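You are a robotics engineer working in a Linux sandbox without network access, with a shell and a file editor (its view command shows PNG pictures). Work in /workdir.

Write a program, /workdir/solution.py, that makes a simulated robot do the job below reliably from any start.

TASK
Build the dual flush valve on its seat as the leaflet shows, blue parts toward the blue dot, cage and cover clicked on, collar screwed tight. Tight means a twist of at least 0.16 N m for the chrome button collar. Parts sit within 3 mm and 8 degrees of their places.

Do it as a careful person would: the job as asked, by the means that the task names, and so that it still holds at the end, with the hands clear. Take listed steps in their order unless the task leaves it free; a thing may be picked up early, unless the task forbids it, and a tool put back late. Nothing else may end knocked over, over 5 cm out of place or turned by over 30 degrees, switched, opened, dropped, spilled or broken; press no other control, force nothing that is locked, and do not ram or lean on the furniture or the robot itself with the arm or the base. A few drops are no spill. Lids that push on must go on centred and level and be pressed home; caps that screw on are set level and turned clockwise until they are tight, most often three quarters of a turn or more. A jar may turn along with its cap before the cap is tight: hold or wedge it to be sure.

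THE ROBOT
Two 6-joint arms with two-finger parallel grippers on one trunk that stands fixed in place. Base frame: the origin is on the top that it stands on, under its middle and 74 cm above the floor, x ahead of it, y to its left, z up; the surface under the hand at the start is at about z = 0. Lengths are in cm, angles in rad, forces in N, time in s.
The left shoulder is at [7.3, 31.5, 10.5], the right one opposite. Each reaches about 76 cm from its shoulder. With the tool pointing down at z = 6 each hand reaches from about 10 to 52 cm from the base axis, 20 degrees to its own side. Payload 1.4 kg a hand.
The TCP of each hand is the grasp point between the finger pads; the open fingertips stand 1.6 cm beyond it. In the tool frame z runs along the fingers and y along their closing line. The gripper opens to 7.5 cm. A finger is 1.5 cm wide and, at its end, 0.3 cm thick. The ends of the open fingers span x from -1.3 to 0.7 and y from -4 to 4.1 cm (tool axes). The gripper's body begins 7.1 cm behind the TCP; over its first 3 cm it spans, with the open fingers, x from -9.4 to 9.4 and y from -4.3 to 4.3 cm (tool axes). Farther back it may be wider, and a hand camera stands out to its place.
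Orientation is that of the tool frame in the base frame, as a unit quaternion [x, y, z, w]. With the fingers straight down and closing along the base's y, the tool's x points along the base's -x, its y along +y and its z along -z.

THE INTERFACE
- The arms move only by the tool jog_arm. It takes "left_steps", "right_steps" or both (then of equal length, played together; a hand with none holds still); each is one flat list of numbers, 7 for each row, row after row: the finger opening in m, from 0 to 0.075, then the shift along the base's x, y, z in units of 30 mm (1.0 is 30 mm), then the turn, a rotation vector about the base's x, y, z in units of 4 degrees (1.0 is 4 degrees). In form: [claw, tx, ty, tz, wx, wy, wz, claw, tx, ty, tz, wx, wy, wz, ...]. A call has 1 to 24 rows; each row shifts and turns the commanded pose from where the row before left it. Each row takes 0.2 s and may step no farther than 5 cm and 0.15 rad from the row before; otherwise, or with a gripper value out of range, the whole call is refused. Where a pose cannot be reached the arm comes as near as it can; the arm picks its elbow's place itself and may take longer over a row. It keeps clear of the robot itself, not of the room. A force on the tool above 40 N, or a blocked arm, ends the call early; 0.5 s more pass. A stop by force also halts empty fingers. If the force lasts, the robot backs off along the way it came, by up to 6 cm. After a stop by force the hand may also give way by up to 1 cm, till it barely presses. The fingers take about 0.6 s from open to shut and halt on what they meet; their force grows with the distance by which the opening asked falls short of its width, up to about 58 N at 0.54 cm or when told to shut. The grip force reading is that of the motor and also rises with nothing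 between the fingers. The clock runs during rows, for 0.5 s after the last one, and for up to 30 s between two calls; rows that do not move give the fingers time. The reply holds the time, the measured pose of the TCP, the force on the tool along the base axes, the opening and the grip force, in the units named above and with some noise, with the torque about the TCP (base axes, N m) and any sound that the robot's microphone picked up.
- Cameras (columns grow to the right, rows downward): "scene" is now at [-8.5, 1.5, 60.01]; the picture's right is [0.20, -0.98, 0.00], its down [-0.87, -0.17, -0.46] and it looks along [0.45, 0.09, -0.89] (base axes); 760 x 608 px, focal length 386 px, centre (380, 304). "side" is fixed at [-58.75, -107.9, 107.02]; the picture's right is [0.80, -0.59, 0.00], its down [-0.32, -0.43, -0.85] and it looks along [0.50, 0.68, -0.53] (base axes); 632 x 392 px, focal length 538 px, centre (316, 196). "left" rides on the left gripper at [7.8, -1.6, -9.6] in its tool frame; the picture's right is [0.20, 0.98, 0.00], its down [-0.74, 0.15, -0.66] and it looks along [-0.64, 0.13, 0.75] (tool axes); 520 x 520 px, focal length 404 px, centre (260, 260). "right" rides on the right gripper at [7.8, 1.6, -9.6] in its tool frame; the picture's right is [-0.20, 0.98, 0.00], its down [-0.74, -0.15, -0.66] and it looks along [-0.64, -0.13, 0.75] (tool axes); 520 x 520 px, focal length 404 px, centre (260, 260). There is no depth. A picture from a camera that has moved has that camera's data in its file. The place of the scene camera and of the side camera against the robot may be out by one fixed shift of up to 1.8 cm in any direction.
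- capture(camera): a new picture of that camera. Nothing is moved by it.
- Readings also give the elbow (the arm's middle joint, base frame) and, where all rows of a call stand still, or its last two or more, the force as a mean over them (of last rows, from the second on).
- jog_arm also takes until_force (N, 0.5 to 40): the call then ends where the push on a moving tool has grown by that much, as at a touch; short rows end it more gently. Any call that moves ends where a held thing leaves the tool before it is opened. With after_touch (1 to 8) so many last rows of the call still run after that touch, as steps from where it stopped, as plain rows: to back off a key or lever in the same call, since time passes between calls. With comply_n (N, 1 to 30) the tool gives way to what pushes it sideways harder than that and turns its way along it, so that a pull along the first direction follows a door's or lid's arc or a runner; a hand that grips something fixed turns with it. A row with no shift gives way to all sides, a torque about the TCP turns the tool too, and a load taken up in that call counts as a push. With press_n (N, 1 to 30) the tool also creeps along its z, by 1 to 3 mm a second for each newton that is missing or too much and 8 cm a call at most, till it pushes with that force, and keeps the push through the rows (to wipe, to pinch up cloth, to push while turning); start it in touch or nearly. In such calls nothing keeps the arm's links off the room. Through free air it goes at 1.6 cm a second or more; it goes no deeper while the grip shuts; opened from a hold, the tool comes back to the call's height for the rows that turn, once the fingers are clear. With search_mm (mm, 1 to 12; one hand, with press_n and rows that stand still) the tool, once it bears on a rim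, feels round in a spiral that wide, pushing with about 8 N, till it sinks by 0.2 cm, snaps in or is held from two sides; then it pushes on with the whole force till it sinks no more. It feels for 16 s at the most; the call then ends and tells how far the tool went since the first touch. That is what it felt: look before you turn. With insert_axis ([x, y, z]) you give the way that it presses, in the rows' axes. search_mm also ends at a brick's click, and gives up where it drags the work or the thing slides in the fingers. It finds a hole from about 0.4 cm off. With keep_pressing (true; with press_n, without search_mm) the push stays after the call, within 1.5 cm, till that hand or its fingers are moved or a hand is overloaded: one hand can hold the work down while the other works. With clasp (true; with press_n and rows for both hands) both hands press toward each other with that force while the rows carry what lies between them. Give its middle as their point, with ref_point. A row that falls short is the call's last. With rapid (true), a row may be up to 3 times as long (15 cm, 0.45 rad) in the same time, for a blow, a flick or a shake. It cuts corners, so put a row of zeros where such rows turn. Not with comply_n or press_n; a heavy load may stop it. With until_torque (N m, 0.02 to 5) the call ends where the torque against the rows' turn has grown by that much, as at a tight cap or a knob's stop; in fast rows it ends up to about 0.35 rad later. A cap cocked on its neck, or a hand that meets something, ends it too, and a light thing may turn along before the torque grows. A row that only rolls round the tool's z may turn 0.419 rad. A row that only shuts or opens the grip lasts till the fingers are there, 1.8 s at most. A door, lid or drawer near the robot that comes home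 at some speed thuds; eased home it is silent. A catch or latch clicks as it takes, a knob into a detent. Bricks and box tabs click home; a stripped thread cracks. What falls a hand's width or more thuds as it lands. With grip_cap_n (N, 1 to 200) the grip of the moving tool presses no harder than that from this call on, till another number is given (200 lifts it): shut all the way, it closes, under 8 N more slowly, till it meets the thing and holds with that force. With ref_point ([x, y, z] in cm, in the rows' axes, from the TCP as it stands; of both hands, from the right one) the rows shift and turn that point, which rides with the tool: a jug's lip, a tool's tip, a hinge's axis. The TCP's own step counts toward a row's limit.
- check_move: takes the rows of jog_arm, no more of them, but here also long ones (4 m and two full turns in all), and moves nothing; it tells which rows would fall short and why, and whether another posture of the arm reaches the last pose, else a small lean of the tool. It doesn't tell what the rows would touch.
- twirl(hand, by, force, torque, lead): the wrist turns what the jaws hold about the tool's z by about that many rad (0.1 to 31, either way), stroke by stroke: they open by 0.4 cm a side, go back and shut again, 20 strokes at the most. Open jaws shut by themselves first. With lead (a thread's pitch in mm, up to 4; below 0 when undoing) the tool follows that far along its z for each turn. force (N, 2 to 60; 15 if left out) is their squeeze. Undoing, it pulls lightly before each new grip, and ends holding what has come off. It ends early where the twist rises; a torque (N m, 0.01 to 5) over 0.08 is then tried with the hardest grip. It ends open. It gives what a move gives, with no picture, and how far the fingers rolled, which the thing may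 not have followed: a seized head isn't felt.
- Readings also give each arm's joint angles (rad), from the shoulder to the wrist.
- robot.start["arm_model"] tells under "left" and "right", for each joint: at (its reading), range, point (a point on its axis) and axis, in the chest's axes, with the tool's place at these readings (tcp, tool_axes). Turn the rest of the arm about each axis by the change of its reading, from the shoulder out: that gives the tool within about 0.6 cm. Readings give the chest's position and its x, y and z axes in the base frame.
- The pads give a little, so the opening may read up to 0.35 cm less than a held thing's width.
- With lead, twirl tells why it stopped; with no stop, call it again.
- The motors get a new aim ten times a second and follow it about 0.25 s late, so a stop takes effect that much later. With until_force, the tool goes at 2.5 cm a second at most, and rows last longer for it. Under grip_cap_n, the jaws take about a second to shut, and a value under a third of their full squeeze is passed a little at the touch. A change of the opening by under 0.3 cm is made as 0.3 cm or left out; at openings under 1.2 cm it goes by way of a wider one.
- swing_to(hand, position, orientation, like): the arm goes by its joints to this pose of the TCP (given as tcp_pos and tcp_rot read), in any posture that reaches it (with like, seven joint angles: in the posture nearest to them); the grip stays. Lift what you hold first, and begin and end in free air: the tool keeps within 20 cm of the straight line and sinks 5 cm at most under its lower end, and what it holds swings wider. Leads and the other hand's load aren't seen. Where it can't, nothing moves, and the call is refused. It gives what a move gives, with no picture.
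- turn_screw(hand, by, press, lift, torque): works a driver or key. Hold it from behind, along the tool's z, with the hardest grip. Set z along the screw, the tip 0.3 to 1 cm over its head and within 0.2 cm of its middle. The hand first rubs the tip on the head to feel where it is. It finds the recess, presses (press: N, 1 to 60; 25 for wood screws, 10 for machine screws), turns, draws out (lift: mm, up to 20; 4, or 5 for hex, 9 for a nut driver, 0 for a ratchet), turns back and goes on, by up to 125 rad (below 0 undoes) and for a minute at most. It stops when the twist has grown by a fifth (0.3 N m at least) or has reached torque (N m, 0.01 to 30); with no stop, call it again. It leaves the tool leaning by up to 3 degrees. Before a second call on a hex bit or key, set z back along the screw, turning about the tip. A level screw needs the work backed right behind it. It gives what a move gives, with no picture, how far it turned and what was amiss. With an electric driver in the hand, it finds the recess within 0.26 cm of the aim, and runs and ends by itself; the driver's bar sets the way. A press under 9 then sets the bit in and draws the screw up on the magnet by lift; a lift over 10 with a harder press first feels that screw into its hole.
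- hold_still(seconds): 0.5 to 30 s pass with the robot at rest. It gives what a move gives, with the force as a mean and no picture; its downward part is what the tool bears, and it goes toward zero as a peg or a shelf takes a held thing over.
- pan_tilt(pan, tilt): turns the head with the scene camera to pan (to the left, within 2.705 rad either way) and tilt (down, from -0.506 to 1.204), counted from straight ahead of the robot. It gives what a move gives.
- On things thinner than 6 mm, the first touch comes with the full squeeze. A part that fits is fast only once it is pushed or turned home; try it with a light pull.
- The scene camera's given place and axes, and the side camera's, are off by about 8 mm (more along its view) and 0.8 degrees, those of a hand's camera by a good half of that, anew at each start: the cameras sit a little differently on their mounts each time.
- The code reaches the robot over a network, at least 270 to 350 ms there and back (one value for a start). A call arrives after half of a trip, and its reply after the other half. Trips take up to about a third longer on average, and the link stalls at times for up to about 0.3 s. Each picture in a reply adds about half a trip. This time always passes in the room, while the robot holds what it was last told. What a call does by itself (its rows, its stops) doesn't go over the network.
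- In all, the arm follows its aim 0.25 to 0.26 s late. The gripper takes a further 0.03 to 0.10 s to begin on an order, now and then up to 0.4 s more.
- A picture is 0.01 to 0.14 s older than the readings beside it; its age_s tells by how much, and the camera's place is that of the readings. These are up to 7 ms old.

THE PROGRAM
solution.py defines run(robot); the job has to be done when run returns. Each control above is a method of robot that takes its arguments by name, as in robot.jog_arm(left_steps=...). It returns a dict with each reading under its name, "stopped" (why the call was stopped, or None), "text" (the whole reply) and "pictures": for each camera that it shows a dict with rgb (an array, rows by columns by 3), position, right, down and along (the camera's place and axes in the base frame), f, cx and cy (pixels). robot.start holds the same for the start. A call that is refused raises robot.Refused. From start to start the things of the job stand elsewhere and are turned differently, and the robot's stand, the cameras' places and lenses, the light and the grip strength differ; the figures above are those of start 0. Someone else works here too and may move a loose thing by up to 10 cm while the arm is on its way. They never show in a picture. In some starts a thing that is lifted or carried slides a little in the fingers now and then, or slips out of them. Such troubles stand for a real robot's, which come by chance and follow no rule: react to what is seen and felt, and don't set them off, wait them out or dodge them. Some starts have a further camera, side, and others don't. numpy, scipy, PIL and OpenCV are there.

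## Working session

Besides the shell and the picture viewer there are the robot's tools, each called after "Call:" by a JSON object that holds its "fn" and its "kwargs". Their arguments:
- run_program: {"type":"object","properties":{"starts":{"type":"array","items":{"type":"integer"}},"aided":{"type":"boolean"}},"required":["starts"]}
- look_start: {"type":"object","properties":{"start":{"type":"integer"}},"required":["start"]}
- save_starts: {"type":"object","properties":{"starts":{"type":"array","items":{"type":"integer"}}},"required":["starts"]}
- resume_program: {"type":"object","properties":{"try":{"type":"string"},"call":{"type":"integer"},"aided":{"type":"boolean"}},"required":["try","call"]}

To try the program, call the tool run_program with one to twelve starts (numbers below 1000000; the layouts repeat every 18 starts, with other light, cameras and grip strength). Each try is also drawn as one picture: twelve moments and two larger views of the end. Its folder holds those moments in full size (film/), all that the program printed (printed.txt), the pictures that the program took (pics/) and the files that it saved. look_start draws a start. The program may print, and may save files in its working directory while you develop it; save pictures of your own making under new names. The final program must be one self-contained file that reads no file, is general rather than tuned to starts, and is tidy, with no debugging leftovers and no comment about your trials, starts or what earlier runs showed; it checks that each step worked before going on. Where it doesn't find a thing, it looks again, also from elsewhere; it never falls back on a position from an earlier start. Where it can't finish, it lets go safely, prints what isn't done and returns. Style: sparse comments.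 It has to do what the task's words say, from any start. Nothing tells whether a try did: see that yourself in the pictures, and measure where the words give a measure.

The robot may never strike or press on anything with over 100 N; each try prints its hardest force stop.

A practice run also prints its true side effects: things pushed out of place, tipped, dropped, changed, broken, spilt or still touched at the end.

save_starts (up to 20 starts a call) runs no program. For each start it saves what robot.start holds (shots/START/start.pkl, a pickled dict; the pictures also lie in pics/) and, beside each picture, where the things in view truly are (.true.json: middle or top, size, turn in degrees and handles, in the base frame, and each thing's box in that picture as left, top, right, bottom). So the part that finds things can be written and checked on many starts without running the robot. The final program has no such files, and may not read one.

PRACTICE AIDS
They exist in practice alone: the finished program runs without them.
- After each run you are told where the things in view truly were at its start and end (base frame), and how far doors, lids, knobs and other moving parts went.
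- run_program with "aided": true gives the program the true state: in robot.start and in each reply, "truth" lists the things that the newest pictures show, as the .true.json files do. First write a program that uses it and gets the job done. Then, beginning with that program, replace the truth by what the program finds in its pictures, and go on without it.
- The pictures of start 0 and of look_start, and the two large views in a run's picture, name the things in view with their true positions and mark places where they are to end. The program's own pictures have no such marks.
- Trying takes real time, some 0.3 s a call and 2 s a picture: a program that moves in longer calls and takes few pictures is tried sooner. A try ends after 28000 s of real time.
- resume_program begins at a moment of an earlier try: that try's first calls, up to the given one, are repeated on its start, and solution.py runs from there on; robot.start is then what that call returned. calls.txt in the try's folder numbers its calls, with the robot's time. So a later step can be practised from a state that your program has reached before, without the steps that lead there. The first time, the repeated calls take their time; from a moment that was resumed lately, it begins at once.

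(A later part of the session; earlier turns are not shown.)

```bash
cd /workdir && cat src/d_fit.py src/e_kin.py src/f_find.py
```

```text
# ---------------------------------------------------------------- fitting models to pictures

def tint(rgb):
    x = np.log(np.maximum(rgb, 0) + 8.0)
    return np.stack([x[..., 0] - x[..., 1], x[..., 1] - x[..., 2], x.mean(-1)], -1)


class View:
    """A picture with its camera's pose T, which a fit may refine."""

    def __init__(self, picture, T=None):
        self.rgb = np.ascontiguousarray(picture["rgb"])
        self.f, self.centre = picture["f"], np.array([picture["cx"], picture["cy"]]) - 0.5
        u, _, v = np.linalg.svd(np.array([picture["right"], picture["down"], picture["along"]], float).T)
        self.T = pose(u @ v, picture["position"]) if T is None else T
        self.size = np.array(self.rgb.shape[1::-1])
        self.smooth = cv2.GaussianBlur(self.rgb.astype(np.float32), (0, 0), 0.6)
        self.screens, self.balls = [], np.zeros((0, 4))
        c = tint(self.smooth[::6, ::6].reshape(-1, 3))
        brown = (np.abs(c[:, :2] - TINT[TABLE, :2]) < 0.2).all(1) & (c[:, 0] > 0.75 * c[:, 1])
        self.bias = np.array([0, 0, 4.5])
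        if brown.sum() > 200:
            self.bias = np.median(c[brown], 0) - TINT[TABLE]

    def project(self, P):
        c = (np.asarray(P, float) - self.T[:3, 3]) @ self.T[:3, :3]
        return self.centre + self.f * c[..., :2] / np.maximum(c[..., 2:], 0.5)

    def rays(self, px):
        d = (np.asarray(px, float) - self.centre) / self.f
        return unit(np.concatenate([d, np.ones(d.shape[:-1] + (1,))], -1)) @ self.T[:3, :3].T

    def ground(self, px, z=0.0):
        d = self.rays(px)
        return self.T[:3, 3] + d * ((z - self.T[2, 3]) / np.minimum(d[..., 2:], -1e-3))

    def inside(self, px, border=2):
        return ((px > border) & (px < self.size - 1 - border)).all(-1)

    def sample(self, px):
        px = np.asarray(px, np.float32)
        flat = px.reshape(len(px), -1, 2)
        return cv2.remap(self.smooth, flat, None, cv2.INTER_LINEAR, borderMode=cv2.BORDER_REPLICATE).reshape(
            px.shape[:-1] + (3,))

    def hidden(self, P):
        """Which points lie behind the robot's links."""
        eye = self.T[:3, 3]
        rays, to = unit(P - eye), self.balls[:, :3] - eye
        ahead = rays @ to.T
        near = (to ** 2).sum(1) - ahead ** 2 < self.balls[:, 3] ** 2
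        return (near & (ahead > 0) & (ahead < np.linalg.norm(P - eye, axis=1)[:, None])).any(1)

    def scenery(self, bodies):
        return list(bodies) + [Body(shape, self.T @ T) for shape, T in self.screens]


class Edges:
    """The visible edges of one body in one view, and the picture's edges that may match them."""

    def __init__(self, view, body, bodies):
        self.view, self.body = view, body
        eye = view.T[:3, 3]
        local, along = body.shape.edges(move(inv(body.T), eye))
        P = move(body.T, local)
        px = view.project(P)
        step = (view.project(P + 0.01 * along @ body.T[:3, :3].T) - px) * 100
        length = np.linalg.norm(step, axis=1)
        k = np.flatnonzero(view.inside(px, 3) & (length > 0.25) & ((P - eye) @ view.T[:3, 2] > 2))
        k = k[~view.hidden(P[k])]
        scenery = view.scenery(bodies)
        depth = np.linalg.norm(P[k] - eye, axis=1)
        seen = cast(scenery, eye, unit(P[k] - eye))[0] > depth - 0.05
        k, depth = k[seen], depth[seen]
        across = unit(step[k])[:, ::-1] * [1, -1]
        reach = np.minimum(0.5, 0.03 * view.f / depth)[:, None]
        (da, ma, na, _), (db, mb, nb, _) = (cast(scenery, eye, view.rays(px[k] + s * reach * across)) for s in (-1, 1))
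        apart = np.abs(da - db) > 0.5
        real = ((ma != mb) | apart | ((na * nb).sum(1) < 0.85)) & (np.minimum(da, db) > depth - 0.6)
        self.index, self.local, self.px, self.across = k[real], local[k[real]], px[k[real]], across[real]
        self.sides = np.c_[ma, mb][real]
        self.front = (db < da)[real].astype(int)
        self.apart = apart[real]
        self.rise = (nb[:, 2] - na[:, 2])[real]
        plain = (ma == mb)[real]
        self.weight = np.minimum(length[self.index] / 4, 1.5) * np.where(plain, 0.35, 1.0)

    def strength(self, colours, spread):
        """How well colour profiles across the edges (last but one axis) look like these edges at each step."""
        d = np.diff(colours, axis=-2)
        light = d.mean(-1)
        size = np.sqrt(light ** 2 + ((d - light[..., None]) ** 2).sum(-1))
        c = tint(colours) - self.view.bias
        n = colours.shape[-2]
        at = np.arange(n - 1)
        a, b = c[:, np.maximum(at - spread + 1, 0)], c[:, np.minimum(at + spread, n - 1)]
        want_a, want_b = TINT[self.sides[:, 0]][:, None], TINT[self.sides[:, 1]][:, None]
        scale = np.array([1, 1, 0.3])
        want, got = (want_b - want_a) * scale, (b - a) * scale
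        share = (want * got).sum(-1) / ((want ** 2).sum(-1) + 1e-6)
        plain = (self.sides[:, 0] == self.sides[:, 1])[:, None]
        shiny = (self.sides == CHROME).any(1)[:, None]
        shade = np.where((self.rise[:, None] * light < 0) & (np.abs(self.rise) > 0.45)[:, None], 0.35, 1.0)
        fit = np.where(shiny, 0.8, np.where(plain, shade, np.clip(share / 0.4, 0.06, 1)))
        off = [np.linalg.norm((x - w)[..., :2], axis=-1) / (0.22 + 0.5 * np.linalg.norm(w[..., :2], axis=-1))
               for x, w in ((a, want_a), (b, want_b))]
        own = np.where(plain, np.maximum(*off), np.where(self.front[:, None] == 0, *off))
        fit = fit * np.where(shiny, 1.0, 1 / (1 + own ** 4))
        contrast = (np.abs(got[..., 2]) / 0.3 + np.linalg.norm(got[..., :2], axis=-1))
        contrast = np.minimum(contrast, size * 2 * spread / (colours[:, 1:].mean(-1) + 8) * 2)
        return size, fit * contrast ** 2 / (contrast ** 2 + 0.15 ** 2)

    def search(self, reach):
        """Keeps the best few edges within reach pixels across each model edge."""
        s = np.arange(-reach - 1.5, reach + 1.6, 0.5)
        line = self.px[:, None] + s[None, :, None] * self.across[:, None]
        side = self.across[:, None, ::-1] * [1, -1]
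        colours = sum(self.view.sample(line + t * side) for t in (-1.2, 0, 1.2)) / 3
        size, score = self.strength(colours, 3)
        size = cv2.GaussianBlur(size, (3, 1), 0)
        low, mid, high = size[:, :-2], size[:, 1:-1], size[:, 2:]
        score = np.where((mid > low) & (mid >= high), score[:, 1:-1], 0)
        where = (s[1:-2] + 0.25) + 0.25 * (low - high) / np.minimum(low - 2 * mid + high, -1e-6)
        best = np.argsort(-score * np.exp(-(where / (2 * reach)) ** 2), 1)[:, :4]
        self.score = np.take_along_axis(score, best, 1)
        self.offset = np.where(self.score > 0, np.take_along_axis(where, best, 1), 99.0)

    def misses(self):
        px = self.view.project(move(self.body.T, self.local))
        return self.offset - ((px - self.px) * self.across).sum(1)[:, None]

    def matched(self, blur):
        """Offset of each point to its likeliest edge, and the weight of that match."""
        miss = self.misses()
        w = self.score * np.exp(-0.5 * (miss / blur) ** 2)
        total = w.sum(1)
        return (w * miss).sum(1) / (total + 1e-9), self.weight * total / (total + 0.15)

    def slopes(self):
        """How the points move across their edges with a nudge of the body and of the camera."""
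        view = self.view
        P = move(self.body.T, self.local)
        c = (P - view.T[:3, 3]) @ view.T[:3, :3]
        g = np.c_[self.across, -(self.across * c[:, :2]).sum(1) / c[:, 2]] * (view.f / c[:, 2:]) @ view.T[:3, :3].T
        return np.c_[g, np.cross(P - self.body.T[:3, 3], g)], -np.c_[g, np.cross(P - view.T[:3, 3], g)]

    def support(self, blur=1.0):
        """The share of the model's edges that the picture bears out, and how much edge there is."""
        if not len(self.local):
            return 0.0, 0.0
        best = (self.score * np.exp(-0.5 * (self.misses() / blur) ** 2)).max(1)
        return float(best @ self.weight / self.weight.sum()), float(self.weight.sum())

    def best_shift(self, reach, step=1.0, most=160):
        """The shift of the whole outline in the picture, within reach pixels, that fits best."""
        k = np.argsort(-self.weight * (1 + 0.8 * np.sin(np.arange(len(self.weight)) * 2.4)))[:most]
        few = object.__new__(Edges)
        few.view = self.view
        for name in ("px", "across", "sides", "front", "rise", "weight"):
            setattr(few, name, getattr(self, name)[k])
        g = np.arange(-reach, reach + 0.1, step)
        shifts = np.stack(np.meshgrid(g, g), -1).reshape(-1, 2)
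        shifts = shifts[np.linalg.norm(shifts, axis=1) <= reach]
        side = few.across[:, ::-1] * [1, -1]
        lanes = np.arange(-reach, reach + 2.9, 3.0)
        s = np.arange(-reach - 3, reach + 3.1, 1.0)
        maps = []
        for lane in lanes:
            line = (few.px + lane * side)[:, None] + s[None, :, None] * few.across[:, None]
            maps.append(few.strength(self.view.sample(line), 2)[1])
        maps = np.stack(maps, 1).astype(np.float32)
        maps = cv2.GaussianBlur(maps.reshape(-1, len(s) - 1), (0, 0), sigmaX=max(1.0, reach / 14), sigmaY=0.01)
        maps = maps.reshape(len(k), len(lanes), -1)
        i = np.rint((side @ shifts.T + reach) / 3).astype(int)
        j = np.rint(few.across @ shifts.T + reach + 2.5).astype(int)
        total = few.weight @ maps[np.arange(len(k))[:, None], i, j] / few.weight.sum()
        best = np.argmax(total * (1 - 0.15 * (shifts ** 2).sum(1) / reach ** 2))
        return shifts[best], float(total[best])


class Tie:
    """A belief that thing.T @ handle lies at expected in the frame of base (or the base frame), within spread."""

    def __init__(self, thing, spread, base=None, handle=None, expected=None):
        self.thing, self.base, self.spread = thing, base, np.asarray(spread, float)
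        self.handle = np.eye(4) if handle is None else handle
        self.expected = self.now() if expected is None else expected

    def now(self):
        T = self.thing.T @ self.handle
        return T if self.base is None else inv(self.base.T) @ T

    def linear(self):
        """The scaled error along the expected frame's axes, and its slopes for both ends."""
        want = self.expected if self.base is None else self.base.T @ self.expected
        got = self.thing.T @ self.handle
        axes = np.kron(np.eye(2), want[:3, :3].T) / self.spread[:, None]
        slopes = {}
        for end, sign in ((self.thing, 1), (self.base, -1)):
            if end is not None:
                J = np.eye(6)
                J[:3, 3:] = np.cross(np.eye(3), got[:3, 3] - end.T[:3, 3]).T
                slopes[id(end)] = sign * axes @ J
        return axes @ gap(want, got), slopes


def spread(length, angle):
    return np.r_[np.broadcast_to(length, 3), np.broadcast_to(angle, 3) * DEG]


def fit(pairs, bodies, free, ties, reaches=(8, 4, 2.5), noise=1.0):
    """Moves the free views and bodies till the edges of each (view, body) pair match the pictures."""
    slot = {id(thing): slice(6 * i, 6 * i + 6) for i, thing in enumerate(free)}
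    for reach in reaches:
        found = [Edges(view, body, bodies) for view, body in pairs]
        used = [e for e in found if len(e.local) > 3]
        for e in used:
            e.search(reach)
        for blur in np.maximum(reach * np.array([0.6, 0.45, 0.33, 0.25, 0.25]), 0.7):
            H, g = np.eye(6 * len(free)) * 1e-4, np.zeros(6 * len(free))
            terms = []
            for e in used:
                miss, w = e.matched(blur)
                w = np.sqrt(w) / (noise * max(1.0, blur))
                terms.append((-miss * w, {id(end): J * w[:, None] for end, J in zip((e.body, e.view), e.slopes())}))
            for error, slopes in terms + [tie.linear() for tie in ties]:
                ends = [(slot[key], J) for key, J in slopes.items() if key in slot]
                for a, Ja in ends:
                    g[a] += Ja.T @ error
                    for b, Jb in ends:
                        H[a, b] += Ja.T @ Jb
            step = -np.linalg.solve(H, g)
            for thing in free:
                thing.T = nudge(thing.T, step[slot[id(thing)]])
    return found, np.linalg.inv(H)


# ---------------------------------------------------------------- kinematics

SIDE = {"left": -1, "right": 1}
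LOW = np.array([-2.58, -1.536, 0.035, -1.536, 0.035, -2.06])
HIGH = np.array([3.02, 2.06, 3.054, 1.536, 3.107, 2.06])
DOWN = np.diag([-1.0, 1.0, -1.0])
UPPER_ARM, FOREARM, WRIST, HAND = 26.4, np.array([24.5, 0, 6.0]), 7.4, np.array([4.4, 0, 16.63])


def chain(side, q):
    """The tool pose, and a point on each joint's axis with its direction, for joint angles q (... x 6)."""
    q = np.moveaxis(np.asarray(q, float), -1, 0)
    A = rz(side * q[0])
    foot = np.array([6, -30 * side, 10.5]) + 0 * A[..., 0]
    shoulder = foot + 2 * A[..., 0]
    elbow = shoulder + UPPER_ARM * (A @ ry(q[1]))[..., 2]
    wrist = elbow + A @ ry(q[1] + q[2] - PI / 2) @ FOREARM
    B = A @ ry(q[1] + q[2] + q[3] - PI)
    knuckle = wrist - WRIST * B[..., 2]
    C = B @ rx(-side * (q[4] - PI / 2))
    R = C @ rz(-side * q[5]) @ DOWN
    points = np.stack([foot, shoulder, elbow, wrist, knuckle, knuckle], -2)
    axes = np.stack([side * A[..., 2], A[..., 1], A[..., 1], A[..., 1], -side * B[..., 0], -side * C[..., 2]], -2)
    return pose(R, knuckle + R @ HAND), points, axes


def forward(side, q):
    return chain(side, q)[0]


def jacobian(side, q, point):
    _, points, axes = chain(side, q)
    return np.c_[np.cross(axes, point - points), axes].T


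def inverse(side, T):
    """Joint angles for tool poses T; they lie outside the joints' ranges where T is out of reach."""
    R = T[..., :3, :3]
    w = T[..., :3, 3] - R @ HAND - [6, -30 * side, 10.5]
    heading = np.arctan2(w[..., 1], w[..., 0])
    M = rz(-heading) @ R @ DOWN
    pitch = np.arctan2(M[..., 0, 2], M[..., 2, 2])
    r, z = np.hypot(w[..., 0], w[..., 1]) - 2 + WRIST * np.sin(pitch), w[..., 2] + WRIST * np.cos(pitch)
    fore = norm(FOREARM)
    c = (r * r + z * z - UPPER_ARM ** 2 - fore ** 2) / (2 * UPPER_ARM * fore)
    bend = np.arccos(np.clip(c, -1, 1))
    q2 = np.arctan2(r, z) - np.arctan2(fore * np.sin(bend), UPPER_ARM + fore * np.cos(bend))
    q3 = bend + np.arctan2(FOREARM[2], FOREARM[0])
    q5 = PI / 2 + side * np.arcsin(np.clip(M[..., 1, 2], -1, 1))
    q6 = -side * np.arctan2(M[..., 1, 0], M[..., 1, 1])
    return np.stack([side * heading, q2, np.where(c < 0.93, q3, -1.0), pitch + PI - q2 - q3, q5, q6], -1)


def margin(q):
    return np.minimum(q - LOW, HIGH - q).min(-1)


def tool_pose(point, heading, tilt):
    """The tool at point with level jaws, its fingers leaning by tilt from straight down toward heading."""
    return pose(rz(heading) @ ry(-np.asarray(tilt)) @ DOWN, point)


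def beads(a, b, radius, n):
    """Balls (x, y, z, radius) in a row from a to b."""
    at = np.linspace(0, 1, n)[:, None]
    centres = np.asarray(a, float)[..., None, :] * (1 - at) + np.asarray(b, float)[..., None, :] * at
    return np.concatenate([centres, np.full(centres.shape[:-1] + (1,), radius)], -1)


def carry_balls(T, balls):
    centres = move(T, balls[:, :3])
    return np.concatenate([centres, np.broadcast_to(balls[:, 3:], centres.shape[:-1] + (1,))], -1)


def arm_balls(side, q):
    """Balls that fill the arm from the shoulder to the gripper's motor."""
    T, points, axes = chain(side, q)
    _, shoulder, elbow, wrist, knuckle, _ = np.moveaxis(points, -2, 0)
    across = axes[..., 1, :]
    along = unit(wrist - elbow)
    crook = elbow + 5.5 * np.cross(along, across) + 1.5 * along
    outward = -side * axes[..., 4, :]
    return np.concatenate([beads(shoulder, elbow, 4.8, 7), beads(crook, wrist, 4.3, 7),
                           beads(wrist + 4 * outward, knuckle + 6 * outward, 3.8, 2),
                           beads(knuckle, knuckle + 6 * T[..., :3, 2], 3.5, 3)], -2)


def palm_balls(side, width):
    """Balls that fill the gripper's body and camera, in tool axes."""
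    rails = [beads((x, -3.2, -8.3), (x, 3.2, -8.3), 1.6, 4) for x in (-8.3, -5.7, -3.1, -0.5)]
    sleds = [beads((-9.2, s * (width / 2 + 1.3), -6.3), (-0.4, s * (width / 2 + 1.3), -6.3), 1.4, 5) for s in (-1, 1)]
    stalk = [beads((0.5, 0.5 * side, -11), (5, 1.2 * side, -10.5), 1.0, 3), [(8.4, 1.7 * side, -10.3, 2.2)]]
    return np.vstack(rails + sleds + stalk + [[(-8.8, 0, -11.5, 2.6)]])


def finger_balls(width):
    """Balls that fill both fingers, in tool axes."""
    rows = []
    for z, far, back in ((1.45, -0.45, 0.3), (1.0, -1.0, 0.41), (0.4, -1.55, 0.52), (-0.3, -2.25, 0.64), (-1.1, -3.0, 0.8),
                         (-2.1, -3.9, 1.2), (-3.3, -4.95, 1.7), (-4.6, -7.6, 2.25)):
        r = back / 2
        n = int((0.72 - far - back) / (0.35 + r)) + 2
        rows += [beads((0.72 - r, s * (width / 2 + r), z), (far + r, s * (width / 2 + r), z), r, n) for s in (-1, 1)]
    return np.vstack(rows)


# ---------------------------------------------------------------- finding things

def likeness(c, material, level=0.0):
    """How well tints c go with a face of this material; level runs from -1 (upright) to 1 (facing up)."""
    want = TINT[material]
    d = np.linalg.norm(c[..., :2] - want[:2], axis=-1) / (0.07 + 0.36 * norm(want[:2]))
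    light = c[..., 2] - want[2] - 0.28 * level
    if material == TABLE:
        light = np.maximum(light, 0) * 1.1
    elif material == CHROME:
        d, light = (d * 0.7, np.minimum(light, 0) * 1.5) if level > 0 else (d * 0.5, np.maximum(light + 0.1, 0) * 1.2)
    return 1 / (1 + (d * d + (light / 0.42) ** 2) ** 2)


def table_mask(view, bodies):
    """The pixels that show the table and neither the robot nor one of the bodies."""
    c = tint(cv2.resize(view.smooth, None, fx=0.25, fy=0.25, interpolation=cv2.INTER_AREA)) - view.bias
    px = np.stack(np.meshgrid(np.arange(c.shape[1]), np.arange(c.shape[0])), -1) * 4 + 1.5
    near = (np.abs(view.ground(px)[..., :2] - (30, 0)) < (50, 110)).all(-1)
    brown = cv2.erode(((likeness(c, TABLE) > 0.8) & near).astype(np.uint8), np.ones((3, 3)))
    count, labels, stats, _ = cv2.connectedComponentsWithStats(brown)
    mask = np.zeros(view.rgb.shape[:2], np.uint8)
    large = np.isin(labels, 1 + np.flatnonzero(stats[1:, 4] > 150))
    if large.any():
        cv2.fillConvexPoly(mask, cv2.convexHull(px[large].astype(np.int32)), 1)
    for body in view.scenery(bodies):
        P = move(body.T, body.shape.points)
        P = P[(P - view.T[:3, 3]) @ view.T[:3, 2] > 2]
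        if len(P) > 2:
            outline = cv2.convexHull(view.project(P).astype(np.int32))
            cv2.fillConvexPoly(mask, outline, 0)
            cv2.polylines(mask, [outline], True, 0, 3)
    for ball in view.balls:
        to = ball[:3] - view.T[:3, 3]
        if to @ view.T[:3, 2] > ball[3]:
            rim = np.c_[np.cos(np.arange(12) * PI / 6), np.sin(np.arange(12) * PI / 6), np.zeros(12)]
            rim = ball[:3] + ball[3] * rim @ turn_onto(UP, unit(to)).T
            cv2.fillConvexPoly(mask, view.project(rim).astype(np.int32), 0)
    return mask > 0


def blobs(view, mask, thing):
    """Middles and sizes (in pixels) of patches in the thing's colour that are large enough to be it."""
    c = tint(view.smooth) - view.bias
    colour = WHITE if thing.colour == CHROME else thing.colour
    patch = np.maximum(likeness(c, colour, 1), likeness(c, colour, -0.5)) > 0.5
    count, _, stats, middles = cv2.connectedComponentsWithStats(
        cv2.morphologyEx((patch & mask).astype(np.uint8), cv2.MORPH_CLOSE, np.ones((3, 3))))
    found = []
    for (x, y, w, h, area), middle in zip(stats[1:], middles[1:]):
        scale = view.f / norm(view.ground(middle, 1.0) - view.T[:3, 3])
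        least = 0.012 if thing.colour == CHROME else 0.06
        if area > max(5, least * (thing.shape.radius * scale) ** 2) and max(w, h) < 24 * scale:
            found.append((area / scale ** 2, np.array([x + w / 2, y + h / 2]), max(w, h) / 2))
    return [b[1:] for b in sorted(found, key=lambda b: -b[0])[:14]]


def colour_matches(view, mask, thing, rest, middle, size):
    """Poses of the thing, resting near a patch, with how well the picture's colours bear each out."""
    height = move(rest, thing.shape.middle)[2]
    spot = view.ground(middle, height)
    scale = view.f / ((spot - view.T[:3, 3]) @ view.T[:3, 2])
    radius = thing.shape.radius * scale
    step = max(1.0, radius / 18)
    n = int(1.2 * radius / step) + 4
    m = n + int((abs(size - 0.8 * radius) + 0.3 * radius) / step) + 2
    small, wide = (middle + step * np.stack(np.meshgrid(g, g), -1) for g in (np.arange(-n, n + 1), np.arange(-m, m + 1)))
    c = tint(view.sample(wide)) - view.bias
    clear = cv2.remap(mask.astype(np.uint8), wide.astype(np.float32), None, cv2.INTER_NEAREST) > 0
    maps, found = {}, []

    def mean_likeness(where, material, level):
        if (material, level) not in maps:
            maps[material, level] = np.where(clear, likeness(c, material, level), 0.4).astype(np.float32)
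        return cv2.matchTemplate(maps[material, level], where.astype(np.float32), cv2.TM_CCORR) / where.sum()

    upright = abs(rest[2, 2]) > 0.99
    count = (1 if thing.turns == 0 else 24 // thing.turns) if upright else 24
    rays = view.rays(small.reshape(-1, 2))
    for yaw in np.arange(count) * 15 * DEG:
        T = pose(rz(yaw), spot * [1, 1, 0]) @ rest
        _, material, normal, owner = (a.reshape(small.shape[:2] + a.shape[1:]) for a in cast([Body(thing.shape, T)], view.T[:3, 3], rays))
        inside = (owner >= 0).astype(np.uint8)
        around = cv2.dilate(inside, np.ones((7, 7))) > cv2.dilate(inside, np.ones((3, 3)))
        faces = [(around, TABLE, 0)] + [((inside > 0) & (material == k) & ((normal[..., 2] > 0.45) == (level > 0)), k, level)
                                        for k in np.unique(material[inside > 0]) for level in (-1, 1)]
        faces = [(np.sqrt(face[0].sum()), mean_likeness(*face)) for face in faces if face[0].sum() > 3]
        score = np.exp(sum(w * np.log(0.15 + 0.85 * np.maximum(s, 0)) for w, s in faces) / sum(w for w, _ in faces))
        row, column = np.unravel_index(score.argmax(), score.shape)
        found.append((score[row, column], pose(rz(yaw), view.ground(wide[row + n, column + n], height) * [1, 1, 0]) @ rest))
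    return found


def on_table(thing, rest, slack=2.0):
    return Tie(thing, spread((slack, slack, 0.01), (0.05, 0.05, 15)), handle=inv(rest))


def find(view, thing, bodies, rests=None, near=None):
    """The pose of a thing on the table that goes best with the picture, and how well it does."""
    mask = table_mask(view, bodies)
    found = []
    for middle, size in blobs(view, mask, thing):
        if near is None or norm((view.ground(middle, 1.0) - near)[:2]) < 18:
            for rest in rests or thing.rests:
                matches = sorted(colour_matches(view, mask, thing, rest, middle, size), key=lambda m: -m[0])
                found += [(score, T, rest) for score, T in matches[:2]]
    best = 0.0, None
    for score, T, rest in sorted(found, key=lambda m: -m[0])[:5]:
        body = Body(thing.shape, T)
        px = max(3.0, 0.35 * view.f / norm(body.middle() - view.T[:3, 3]))
        edges, _ = fit([(view, body)], bodies + [body], [body], [on_table(body, rest)], (px, 3, 2))
        best = max(best, (score * np.sqrt(edges[0].support()[0]), body.T), key=lambda b: b[0])
    return best


def find_leaflet(view, leaflet, bodies):
    """The leaflet's pose, from where its pale face meets the table."""
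    c = tint(view.smooth) - view.bias
    face = cv2.GaussianBlur(likeness(c, WHITE, 0.3) - likeness(c, TABLE), (0, 0), 1.5)
    x, y, yaw = (g.ravel() for g in np.meshgrid(np.arange(42, 76, 0.7), np.arange(-45, 46, 1.0), np.arange(-24, 25, 2) * DEG))
    T = pose(rz(yaw), np.c_[x, y, 0 * x])
    along = np.linspace(-20, 20, 11)
    probes = ([(-9.2, a, 0.8) for a in along] + [(-9.65 + 0.58 * z, 20.2 * s, z) for z in (2, 5) for s in (-1, 1)],
              [(-10.8, a, 0) for a in along] + [(-9.65 + 0.58 * z, 22.2 * s, z) for z in (2, 5) for s in (-1, 1)])
    inner, outer = (np.clip(view.project(move(T, P)), 0, view.size - 1).astype(int) for P in probes)
    score = (face[inner[..., 1], inner[..., 0]] - face[outer[..., 1], outer[..., 0]]).mean(1) / 2
    body = Body(leaflet.shape, T[score.argmax()])
    fit([(view, body)], bodies + [body], [body], [on_table(body, np.eye(4))], (5, 3))
    return score.max(), body.T
```

```bash
cd /workdir && cat dev/lib.py dev/t15.py dev/t16.py dev/ex5.py dev/mont.py && cat dev/models.py | head -120
```

```text
import pickle,glob,json,time,sys,os
os.environ['OPENBLAS_NUM_THREADS']='1'
for f in ['a_geom','b_shape','c_parts','d_fit','e_kin','f_find']: exec(open(f'/workdir/src/{f}.py').read())
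exec(open('/workdir/dev/models.py').read())
from mont import mont
np.set_printoptions(precision=2,suppress=True,linewidth=170)
def draw(view,found,scale=2,box=None,col=None):
    pts=np.vstack([e.view.project(move(e.body.T,e.local)) for e in found if e.view is view]+[np.zeros((0,2))])
    if box is None:
        lo=np.maximum(pts.min(0)-15,0).astype(int); hi=np.minimum(pts.max(0)+15,view.size).astype(int)
    else: lo,hi=np.array(box[:2]),np.array(box[2:])
    im=cv2.resize(view.rgb[lo[1]:hi[1],lo[0]:hi[0],::-1],None,fx=scale,fy=scale,interpolation=cv2.INTER_CUBIC)
    for e in found:
        if e.view is not view or not len(e.local): continue
        px=e.view.project(move(e.body.T,e.local))
        ok=(e.score*np.exp(-0.5*(e.misses()/1.0)**2)).max(1)>0.25 if hasattr(e,'score') else np.ones(len(px),bool)
        for p,o in zip(px,ok):
            q=((p-lo+0.5)*scale-0.5)*16; cv2.circle(im,(int(q[0]),int(q[1])),20,(255,0,255) if o else (0,255,255),-1,cv2.LINE_AA,4)
    return im
def aim(v,b,bodies,reach=45,step=1.5):
    e=Edges(v,b,bodies)
    if len(e.local)<10: return 0
    d,sc=e.best_shift(reach,step)
    c=move(b.T,b.shape.middle); v.T=pose(turn_onto(v.rays(v.project(c)+d),unit(c-v.T[:3,3]))@v.T[:3,:3],v.T[:3,3])
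    return sc
def ba(make,p,items,fixed=(),reaches=(8,6,4,3,2.5,2),extra=(),sp=0.3):
    """items: (view, body, ties, other bodies); views are free"""
    keys=[k for k in p if k not in fixed]; p0=dict(p); n=len(keys)
    for reach in reaches:
        sh=make(p); sh2=[make({**p,k:p[k]+1e-5}) for k in keys]
        data=[]
        for v,b,ties,others in items:
            b.shape=sh; e=Edges(v,b,[b]+others)
            if len(e.local)<10: continue
            e.search(reach); eye=move(inv(b.T),v.T[:3,3]); base=sh.edges(eye)[0]
            D=[]
            for s2 in sh2:
                q=s2.edges(eye)[0]
                D.append((q[e.index]-base[e.index])/1e-5 if q.shape==base.shape else np.zeros_like(e.local))
            data.append((e,np.stack(D,-1),ties))
        for blur in np.maximum(reach*np.array([0.6,0.45,0.33,0.25,0.25]),0.6):
            S=np.eye(n)/sp**2; gs=np.array([(p[k]-p0[k])/sp**2 for k in keys]); back=[]
            for e,D,ties in data:
                miss,w=e.matched(blur); w=np.sqrt(w)/max(1,blur); Jb,Jv=e.slopes()
                Jp=np.einsum('ni,nik->nk',Jb[:,:3]@e.body.T[:3,:3],D)*w[:,None]; Jv=Jv*w[:,None]; r=-miss*w
                A=Jv.T@Jv; ga=Jv.T@r
                for t in ties:
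                    er,sl=t.linear(); J=sl[id(e.view)]; A+=J.T@J; ga+=J.T@er
                B=Jv.T@Jp; Ai=np.linalg.inv(A)
                S+=Jp.T@Jp-B.T@Ai@B; gs+=Jp.T@r-B.T@Ai@ga; back.append((Ai,B,ga))
            dp=-np.linalg.solve(S,gs)
            for k,x in zip(keys,dp): p[k]+=x
            for (e,D,_),(Ai,B,ga) in zip(data,back):
                e.view.T=nudge(e.view.T,-Ai@(ga+B@dp)); e.local=e.local+D@dp
    sd=np.sqrt(np.diag(np.linalg.inv(S)))
    print(' '.join(f"{k}={p[k]:.3f}" + (f"(±{s:.2f})" if s>0.015 else '') for k,s in zip(keys,sd)))
    print('support',np.array([e.support()[0] for e,_,_ in data]))
    return [e for e,_,_ in data]

SH={'washer':ring(RED,1.1,2.4,1.0,0.1,0.1).done(),'tube':tube_shape(),'cage':cage_shape(),'blue float':ring(BLUE,.34,1.8,4.2,.2,.15).done(.25),'green float':ring(GREEN,.34,1.5,2.6,.2,.15).done(.25),'cover':cover_shape(),'collar':collar_shape(),'blue rod':rod_shape(BLUE),'green rod':rod_shape(GREEN),'blue button':button_shape(BLUE),'green button':button_shape(GREEN),'leaflet':leaflet_shape()}
def short(n):
    w=n.split(); return w[0]+' '+w[-1] if w[0] in('blue','green') else w[-1]
def truth_pose(t):
    n=short(t['name']); R=rz(t['yaw']*DEG); c=np.array([0,0,t['size'][2]/2])
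    if n=='cage' and t['tilt']>45: R=R@rz(PI)@rx(-95*DEG)
    if n=='leaflet': R=R@rz(PI/2)
    if 'button' in n: c[0]=1.05
    return pose(R,t['centre']-R@c)
def start_truth(k):
    out={}
    for f in glob.glob(f'/workdir/shots/{k}/pics/000_*.true.json'):
        t=json.load(open(f)); t=t if isinstance(t,list) else t['things']
        for x in t: out[short(x['name'])]=truth_pose(x)
    return out
from lib import *
def things():
    return [Thing('seat',seat_shape(),WOOD,1),Thing('stand',stand_shape(),WOOD,2),Thing('nest',nest_shape(),WOOD,4),
      Thing('cage',SH['cage'],WHITE,1,[rx(-95*DEG),rx(95*DEG),rx(PI)]),Thing('washer',SH['washer'],RED,0),Thing('blue float',SH['blue float'],BLUE,0,[rx(PI/2)]),Thing('green float',SH['green float'],GREEN,0,[rx(PI/2)]),
      Thing('blue button',SH['blue button'],WHITE,1,[rx(PI),ry(PI/2),ry(-PI/2)]),Thing('green button',SH['green button'],WHITE,1,[rx(PI),ry(PI/2),ry(-PI/2)]),
      Thing('cover',SH['cover'],GREY,2,[rx(PI)]),Thing('tube',SH['tube'],GREY,0,[rx(98.5*DEG),rx(PI)]),Thing('collar',SH['collar'],CHROME,0,[rx(PI),rx(PI/2)])]
def robot_balls(st):
    out=[beads((0,0,1),(0,0,3),4.2,2),beads((0,0,6),(-14,0,45),2.5,10)]
    for h,s in SIDE.items():
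        T=pose(quat_matrix(st[h+'_tcp_rot']),st[h+'_tcp_pos']); q=inverse(s,T); w=st[h+'_gripper_width']
        out+=[arm_balls(s,q),carry_balls(T,palm_balls(s,w)),carry_balls(T,finger_balls(w)),beads((6,-30*s,1),(6,-30*s,8),4.5,3),beads((6,-37*s,0),(6,-23*s,0),4.2,6)]
    return np.vstack(out)+[0,0,0,0.8]
ims=[]
for k in map(int,sys.argv[1:]):
    st=pickle.load(open(f'../shots/{k}/start.pkl','rb')); v=View(st['pictures']['scene']); tr=start_truth(k); v.balls=robot_balls(st)
    t0=time.time(); known=[]; line=''
    lf=Thing('leaflet',leaflet_shape(),WHITE,1); sc,lf.T=find_leaflet(v,lf,[]); known.append(lf)
    line+=f"leaf {sc:.2f} {gap(tr['leaflet'],lf.T)[[0,1,5]]*[1,1,57] if 'leaflet' in tr else lf.T[:2,3]}"
    for t in things():
        sc,T=find(v,t,known,t.rests[1:2] if t.name=='cage' else t.rests[:1])
        bad=''
        if T is not None and t.name in tr:
            d=gap(tr[t.name],T)
            if norm(d[:2])>3: bad='WRONG'
            elif t.turns and abs(wrap(d[5],2*PI/t.turns))>0.2: bad='YAW%.0f'%(d[5]*57)
        line+=f" {t.name[:3]+t.name[-2:]} {sc:.2f}{bad}"
        if sc>0.35: t.T=T; known.append(t)
    print(k,line,'%.1fs'%(time.time()-t0))
    im=draw(v,[Edges(v,b,known) for b in known],1,(0,0,760,520)); im[~table_mask(v,[])[:520]]//=2; ims.append(im)
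mont(ims[:6],'../v/a.png',3)
from lib import *
for k in (0,2,3,6,9,11,13,17,1,5):
    st=pickle.load(open(f'../shots/{k}/start.pkl','rb')); v=View(st['pictures']['scene']); tr=start_truth(k)
    c=tint(v.smooth)-v.bias; m=table_mask(v,[]); x=c[m]
    w=x[(x[:,1]>0.4)&(x[:,2]>0.3)&(x[:,0]>0.1)]; t=x[likeness(x,TABLE)>0.5]
    print(k,len(w),np.percentile(w,[10,50,90],axis=0).T.ravel(),'table',np.percentile(t,[2,50,98],axis=0).T.ravel())
S=pickle.load(open('../runs/006_start5/shots.pkl','rb'))
for i in (0,10,24):
    v=View(S[i]['pic']); x=(tint(v.smooth)-v.bias)[:200].reshape(-1,3)
    w=x[(x[:,1]>0.4)&(x[:,2]>0.3)&(x[:,0]>0.1)]; t=x[likeness(x,TABLE)>0.5]
    print(i,len(w),np.percentile(w,[10,50,90],axis=0).T.ravel(),'table',np.percentile(t,[2,50,98],axis=0).T.ravel())
import pickle
np.set_printoptions(precision=2,suppress=True,linewidth=160)
LOG=[]
class A:
    def __init__(s,robot,h):
        s.r,s.h,s.side=robot,h,SIDE[h]; s.read(robot.start); s.qc=s.q.copy(); s.w=7.5
    def read(s,r):
        s.last=r; s.q=inverse(s.side,pose(quat_matrix(r[s.h+'_tcp_rot']),r[s.h+'_tcp_pos']))
    def send(s,qs,tag,still=0,**k):
        rows=[]; A=forward(s.side,s.qc)
        for q in qs:
            n=max(1,int(np.ceil(np.abs(q-s.qc).max()/0.07)))
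            for i in range(1,n+1):
                B=forward(s.side,s.qc+(q-s.qc)*i/n); d=gap(A,B); A=B
                rows.append([s.w/100,*(d[:3]/3),*(d[3:]/DEG/4)])
            s.qc=q.copy()
        rows+=[[s.w/100,0,0,0,0,0,0]]*still
        for i in range(0,len(rows),24):
            r=s.r.jog_arm(**{s.h+'_steps':[float(x) for row in rows[i:i+24] for x in row]},**k); s.read(r)
            if r['stopped'] or 'reach' in r['text']: print(tag,r['stopped'],r['text'][-300:])
        s.log(tag)
    def log(s,tag): LOG.append((s.h,tag,s.qc.copy(),s.q.copy(),{k:v for k,v in s.last.items() if k.startswith(s.h) or k=='clock'}))
def run(robot):
    rng=np.random.default_rng(0)
    try:
        for h in SIDE:
            a=A(robot,h); s=a.side
            for P,hd,tl in [((28,-8*s,17),0.7*s,0.4),((25,-22*s,12),0,0.15),((33,2*s,17),0.3*s,0.5)]:
                T=tool_pose(P,hd,tl); qd=inverse(s,T); sg=np.sign(inverse(s,shift(z=-1)@T)-qd+1e-9)
                a.send([qd-sg*0.05,qd],'arrive')
                for i in range(3): a.read(robot.hold_still(seconds=1.0 if i<2 else 5)); a.log('hold')
                for i in range(2): a.send([qd],'zero')
                for i in range(4): a.send([qd-sg*0.035,qd],'again')
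                for i in range(3): a.send([qd+sg*0.035,qd],'reverse')
                a.send([qd-sg*0.035,qd],'again')
                for i in range(6): a.send([a.qc+sg*0.002],'creep')
                for i in range(8): a.send([a.qc-sg*0.005],'back')
        a=A(robot,'left'); a.read(robot.hold_still(seconds=0.5)); a.qc=a.q.copy(); a.w=0; s=-1
        b=A(robot,'right'); b.read(a.last); b.qc=b.q.copy(); b.send([inverse(1,tool_pose((25,-35,14),0,0.2))],'away')
        for hd,tl in [(0,0.18),(0,0.55),(0.8,0.5)]:
            a.send([inverse(s,tool_pose((30,32,12),hd,tl))],'up')
            for z in [5,3,2.5,2,1.5,1,0.5,0,-0.5,-1,-1.5,-2,-1,0,1,2,4,12]:
                a.send([inverse(s,tool_pose((30,32,z),hd,tl))],'press',2)
    finally: pickle.dump(LOG,open('log.pkl','wb'))
import sys,cv2,numpy as np,glob,os
def mont(fs,out,cols=3,scale=1.0,crop=None):
    ims=[]
    for f in fs:
        im=cv2.imread(f) if isinstance(f,str) else f
        if crop: im=im[crop[1]:crop[3],crop[0]:crop[2]]
        im=cv2.resize(im,None,fx=scale,fy=scale,interpolation=cv2.INTER_CUBIC if scale>1 else cv2.INTER_AREA)
        if isinstance(f,str): cv2.putText(im,os.path.basename(f)[:-4],(4,16),0,0.55,(0,255,255),1)
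        ims.append(im)
    H=max(i.shape[0] for i in ims); W=max(i.shape[1] for i in ims)
    R=(len(ims)+cols-1)//cols
    M=np.zeros((R*H,cols*W,3),np.uint8)
    for k,im in enumerate(ims): M[k//cols*H:k//cols*H+im.shape[0],k%cols*W:k%cols*W+im.shape[1]]=im
    cv2.imwrite(out,M)
if __name__=='__main__':
    out,cols,scale=sys.argv[1],int(sys.argv[2]),float(sys.argv[3]); fs=sys.argv[4:]; crop=None
    if fs[0].count(',')==3: crop=[int(x) for x in fs[0].split(',')]; fs=fs[1:]
    mont(fs,out,cols,scale,crop)
P0=dict(
 seat=dict(bx=7.7,by=5.2,bh=1.2,R=3.7,h=2.4,ro=2.9,ri=2.5,rh=2.85,ch=0.12,black=1.1,ex=6.0,ey=1.3,gx0=4.4,gx1=5.9,gy0=0.88,gy1=1.28,gh=2.95,dx=6.9,dr=0.7,sx=6.9,sy=4.4,sr=0.36),
)
def seat(p):
    s=Shape().box(WOOD,-p['bx'],p['bx'],-p['by'],p['by'],0,p['bh'])
    s.turned(WHITE,[(p['R'],p['bh']),(p['R'],p['h']),(0,p['h'])])
    c=p['ch']
    s.turned(WHITE,[(p['ro'],p['h']),(p['ro'],p['rh']-c),(p['ro']-c,p['rh']),(p['ri']+c,p['rh']),(p['ri'],p['rh']-c),(p['ri'],p['h'])])
    s.disc(BLACK,(0,0),p['black'],p['h'])
    for a in (-1,1):
        s.box(WHITE,a*3,a*p['ex'],-p['ey'],p['ey'],p['bh'],p['h']-0.002)
        s.disc(BLUE if a>0 else GREEN,(a*p['dx'],0),p['dr'],p['bh'])
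        for b in (-1,1):
            s.box(WHITE,a*p['gx0'],a*p['gx1'],b*p['gy0'],b*p['gy1'],p['h'],p['gh'])
            s.disc(STEEL,(a*p['sx'],b*p['sy']),p['sr'],p['bh'])
    return s.done(0.4)
P0.update(
 washer=dict(R=2.4,r=1.1,h=1.0),
 tube=dict(sr=1.0,f0=0.6,f1=1.1,F=2.1,c=0.12,R=1.15,r=0.85,h=7.8,c2=0.12),
 blue=dict(R=1.8,h=4.2,c=0.2,r=0.35,c2=0.15), green=dict(R=1.5,h=2.6,c=0.2,r=0.35,c2=0.15),
 cover=dict(B=2.8,b1=0.9,cb=0.1,N=2.45,n=2.15,h=2.4,cn=0.12,fl=0.8,bx=1.05,bR=0.65,br=0.35,bc=0.12,bh=2.4,ay=0.6,a0=0.0,a1=0.8,ex=5.0,eR=0.8,er=0.35),
 collar=dict(K=2.85,k=1.5,R=2.8,h=3.4,c=0.2,r=2.15,c2=0.12,s=1.4,r2=2.5),
 button=dict(R=2.05,x0=0.05,h=2.2,dx=1.0,dr=0.55),
 cage=dict(Ro=3.5,Ri=3.0,h=0.8,ex=6.0,ey=0.8,eh=0.8,B=2.7,b=2.45,z0=3.6,z1=9.4,rx=5.0,rr=0.3,rt=10.4,sr=0.65,sb=3.0,sg=3.0,w=0.5,t0=3.0,t1=3.45,u0=2.4,u1=2.85,st=3.9),
 stand=dict(x=4.0,y=1.9,h=0.6,px=2.1,R=0.75,r=0.4,t=2.0,sx=3.3,sy=1.2,sr=0.33,rr=0.3,rt=4.4),
 nest=dict(x=2.6,h=0.6,R=1.65,r=1.15,t=1.3,sx=1.9,sr=0.33),
)
P0['seat']=dict(bx=8.2,by=5.2,bh=1.2,R=3.9,h=2.4,ro=2.95,ri=2.45,rh=2.8,ch=0.15,black=1.17,ex=6.2,ey=1.28,gx0=4.4,gx1=6.0,gy0=0.85,gy1=1.28,gh=2.95,dx=7.2,dr=0.68,sx=7.5,sy=4.5,sr=0.33)
def washer(p): return Shape().turned(RED,[(p['r'],0),(p['R'],0),(p['R'],p['h']),(p['r'],p['h']),(p['r'],0)]).done()
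def tube(p): return Shape().turned(GREY,[(p['r'],0),(p['sr'],0),(p['sr'],p['f0']),(p['F'],p['f0']),(p['F'],p['f1']-p['c']),(p['F']-p['c'],p['f1']),(p['R'],p['f1']),(p['R'],p['h']-p['c2']),(p['R']-p['c2'],p['h']),(p['r'],p['h']),(p['r'],0)]).done()
def flo(m):
    def f(p):
        R,h,c,r,d=p['R'],p['h'],p['c'],p['r'],p['c2']
        return Shape().turned(m,[(r+d,0),(R-c,0),(R,c),(R,h-c),(R-c,h),(r+d,h),(r,h-d),(r,d),(r+d,0)]).done(0.25)
    return f
blue,green=flo(BLUE),flo(GREEN)
def cover(p):
    s=Shape().turned(GREY,[(0,0),(p['B'],0),(p['B'],p['b1']-p['cb']),(p['B']-p['cb'],p['b1']),(p['N'],p['b1']),(p['N'],p['h']-p['cn']),(p['N']-p['cn'],p['h']),(p['n'],p['h']),(p['n'],p['fl']),(0,p['fl'])])
    for a in (-1,1):
        s.turned(GREY,[(p['bR'],p['fl']),(p['bR'],p['bh']),(p['br']+p['bc'],p['bh']),(p['br'],p['bh']-p['bc']),(p['br'],p['fl'])],(a*p['bx'],0))
        s.box(GREY,a*2.6,a*(p['ex']-0.45),-p['ay'],p['ay'],p['a0'],p['a1']-0.002)
        s.turned(GREY,[(p['er'],p['a0']),(p['eR'],p['a0']),(p['eR'],p['a1']),(p['er'],p['a1']),(p['er'],p['a0'])],(a*p['ex'],0))
    return s.done(0.25)
def collar(p): return Shape().turned(CHROME,[(p['r2'],0),(p['K'],0),(p['K'],p['k']),(p['R'],p['k']),(p['R'],p['h']-p['c']),(p['R']-p['c'],p['h']),(p['r']+p['c2'],p['h']),(p['r'],p['h']-p['c2']),(p['r'],p['s']),(p['r2'],p['s']),(p['r2'],0)]).done()
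def button(p,m=GREEN):
    a=np.linspace(-1,1,13)*np.arccos(p['x0']/p['R'])
    return Shape().prism(WHITE,np.c_[np.cos(a),np.sin(a)]*p['R'],0,p['h']).disc(m,(p['dx'],0),p['dr'],p['h']).done(0.25)
def cage(p):
    s=Shape().turned(WHITE,[(p['Ri'],0),(p['Ro'],0),(p['Ro'],p['h']),(p['Ri'],p['h']),(p['Ri'],0)])
    s.turned(WHITE,[(p['b'],p['z0']),(p['B'],p['z0']),(p['B'],p['z1']),(p['b'],p['z1']),(p['b'],p['z0'])])
    for a in (-1,1):
        s.box(WHITE,a*3.3,a*p['ex'],-p['ey'],p['ey'],0.002,p['eh']-0.002)
        z=p['sb'] if a>0 else p['sg']
        s.turned(BLUE if a>0 else GREEN,[(p['sr'],p['eh']),(p['sr'],z),(p['rr'],z),(p['rr'],p['rt']-0.1),(p['rr']-0.1,p['rt']),(0,p['rt'])],(a*p['rx'],0))
    for k in range(4):
        R=rz(PI/4+k*PI/2); w=p['w']
        q=lambda r0,r1,z:np.array([(r0,-w,z),(r1,-w,z),(r1,w,z),(r0,w,z)])@R.T
        s.block(WHITE,q(p['t0'],p['t1'],p['h']-0.1),q(p['u0'],p['u1'],p['st']))
    return s.done(0.35)
def stand(p):
    s=Shape().box(WOOD,-p['x'],p['x'],-p['y'],p['y'],0,p['h'])
    for a in (-1,1):
        s.turned(WOOD,[(p['R'],p['h']),(p['R'],p['t']),(p['r'],p['t']),(p['r'],p['h'])],(a*p['px'],0))
        s.turned(BLUE if a>0 else GREEN,[(p['rr'],p['h']),(p['rr'],p['rt']-0.08),(p['rr']-0.08,p['rt']),(0,p['rt'])],(a*p['px'],0))
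        for b in (-1,1): s.disc(STEEL,(a*p['sx'],b*p['sy']),p['sr'],p['h'])
    return s.done(0.25)
def nest(p):
    s=Shape().box(WOOD,-p['x'],p['x'],-p['x'],p['x'],0,p['h']).turned(WOOD,[(p['R'],p['h']),(p['R'],p['t']),(p['r'],p['t']),(p['r'],p['h'])])
    for a in (-1,1):
        for b in (-1,1): s.disc(STEEL,(a*p['sx'],b*p['sx']),p['sr'],p['h'])
    return s.done(0.25)

P0['washer'].update(h=0.9); P0['tube'].update(R=1.1,r=0.8,f0=0.6,f1=1.0,c=0.1,c2=0.1)
P0['cover'].update(b1=0.9,cb=0.1,N=2.4,n=2.12,cn=0.15,fl=0.75,bx=1.0,br=0.33,bc=0.12,bh=2.4)
P0['collar'].update(K=2.85,R=2.8,r=2.13,c=0.15,c2=0.12)
P0['cage'].update(h=0.9,eh=0.9,B=2.8,b=2.55,z0=3.4,z1=8.8,sr=0.7,t0=3.05,t1=3.47,u0=2.48,u1=2.9,st=3.7)
P0['blue'].update(r=0.34);P0['green'].update(r=0.34)
```

View /workdir/start0/pics/000_scene.png

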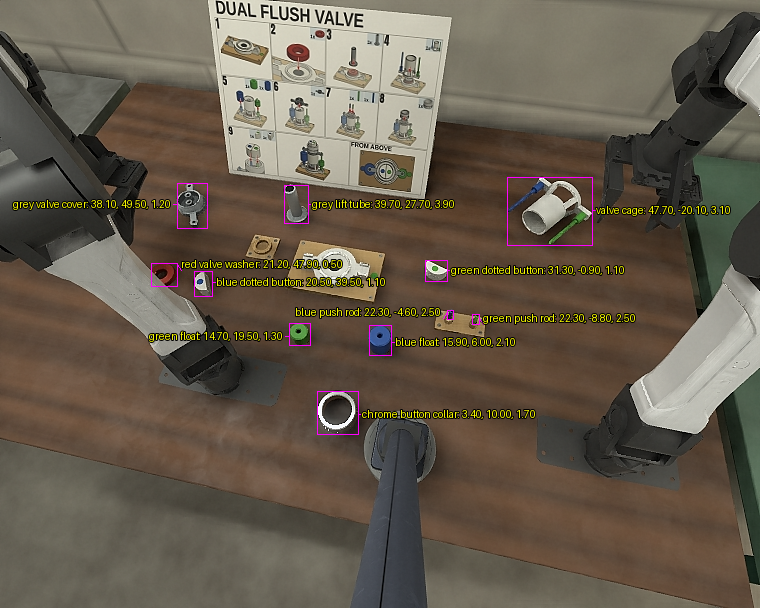

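```bash
cd /workdir && ls v pics start0/pics shots/0 shots/0/pics; python3 -c "
import json
d=json.load(open('shots/0/pics/000_scene.true.json'))
print(json.dumps(d)[:5000])"
```

```text
pics:

shots/0:
pics
start.pkl

shots/0/pics:
000_left.json
000_left.png
000_left.true.json
000_right.json
000_right.png
000_right.true.json
000_scene.json
000_scene.png
000_scene.true.json
000_side.json
000_side.png
000_side.true.json

start0/pics:
000_left.json
000_left.png
000_right.json
000_right.png
000_scene.json
000_scene.png
000_side.json
000_side.png

v:
a.png
b.png
h.png
leaf.png
m0.png
m1.png
m2.png
{"time_s": 0.0, "things": [{"name": "red valve washer", "centre": [21.2, 47.9, 0.5], "size": [4.8, 4.8, 1.0], "yaw": -165.0, "tilt": 0, "foot_top_z": [0.0, 1.0], "box": [151, 263, 177, 286]}, {"name": "grey lift tube", "centre": [39.7, 27.7, 3.9], "size": [4.2, 4.2, 7.8], "yaw": 123.0, "tilt": 0, "foot_top_z": [0.0, 7.8], "box": [284, 185, 308, 223]}, {"name": "blue float", "centre": [15.9, 6.0, 2.1], "size": [3.6, 3.6, 4.2], "yaw": -40.0, "tilt": 0, "foot_top_z": [0.0, 4.2], "box": [369, 325, 391, 355]}, {"name": "green float", "centre": [14.7, 19.5, 1.3], "size": [3.0, 3.0, 2.6], "yaw": 11.0, "tilt": 0, "foot_top_z": [0.0, 2.6], "box": [289, 323, 310, 345]}, {"name": "blue push rod", "centre": [22.3, -4.6, 2.5], "size": [0.6, 0.6, 3.8], "yaw": -90.0, "tilt": 0, "foot_top_z": [0.6, 4.4], "box": [447, 310, 453, 319]}, {"name": "blue dotted button", "centre": [20.5, 39.5, 1.1], "size": [2.0, 4.1, 2.2], "yaw": 121.0, "tilt": 0, "foot_top_z": [0.0, 2.2], "box": [194, 271, 212, 296]}, {"name": "green push rod", "centre": [22.3, -8.8, 2.5], "size": [0.6, 0.6, 3.8], "yaw": -90.0, "tilt": 0, "foot_top_z": [0.6, 4.4], "box": [472, 314, 479, 324]}, {"name": "green dotted button", "centre":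 [31.3, -0.9, 1.1], "size": [2.0, 4.1, 2.2], "yaw": 161.0, "tilt": 0, "foot_top_z": [0.0, 2.2], "box": [425, 260, 447, 281]}, {"name": "valve cage", "centre": [47.7, -20.1, 3.1], "size": [12.0, 7.0, 10.4], "yaw": -129.0, "tilt": 95, "foot_top_z": [-0.8, 7.1], "box": [507, 177, 592, 245]}, {"name": "grey valve cover", "centre": [38.1, 49.5, 1.2], "size": [11.6, 5.6, 2.4], "yaw": -151.0, "tilt": 0, "foot_top_z": [0.0, 2.4], "box": [177, 183, 207, 228]}, {"name": "chrome button collar", "centre": [3.4, 10.0, 1.7], "size": [5.7, 5.7, 3.4], "yaw": 144.0, "tilt": 0, "foot_top_z": [0.0, 3.4], "box": [317, 391, 358, 434]}]}
```

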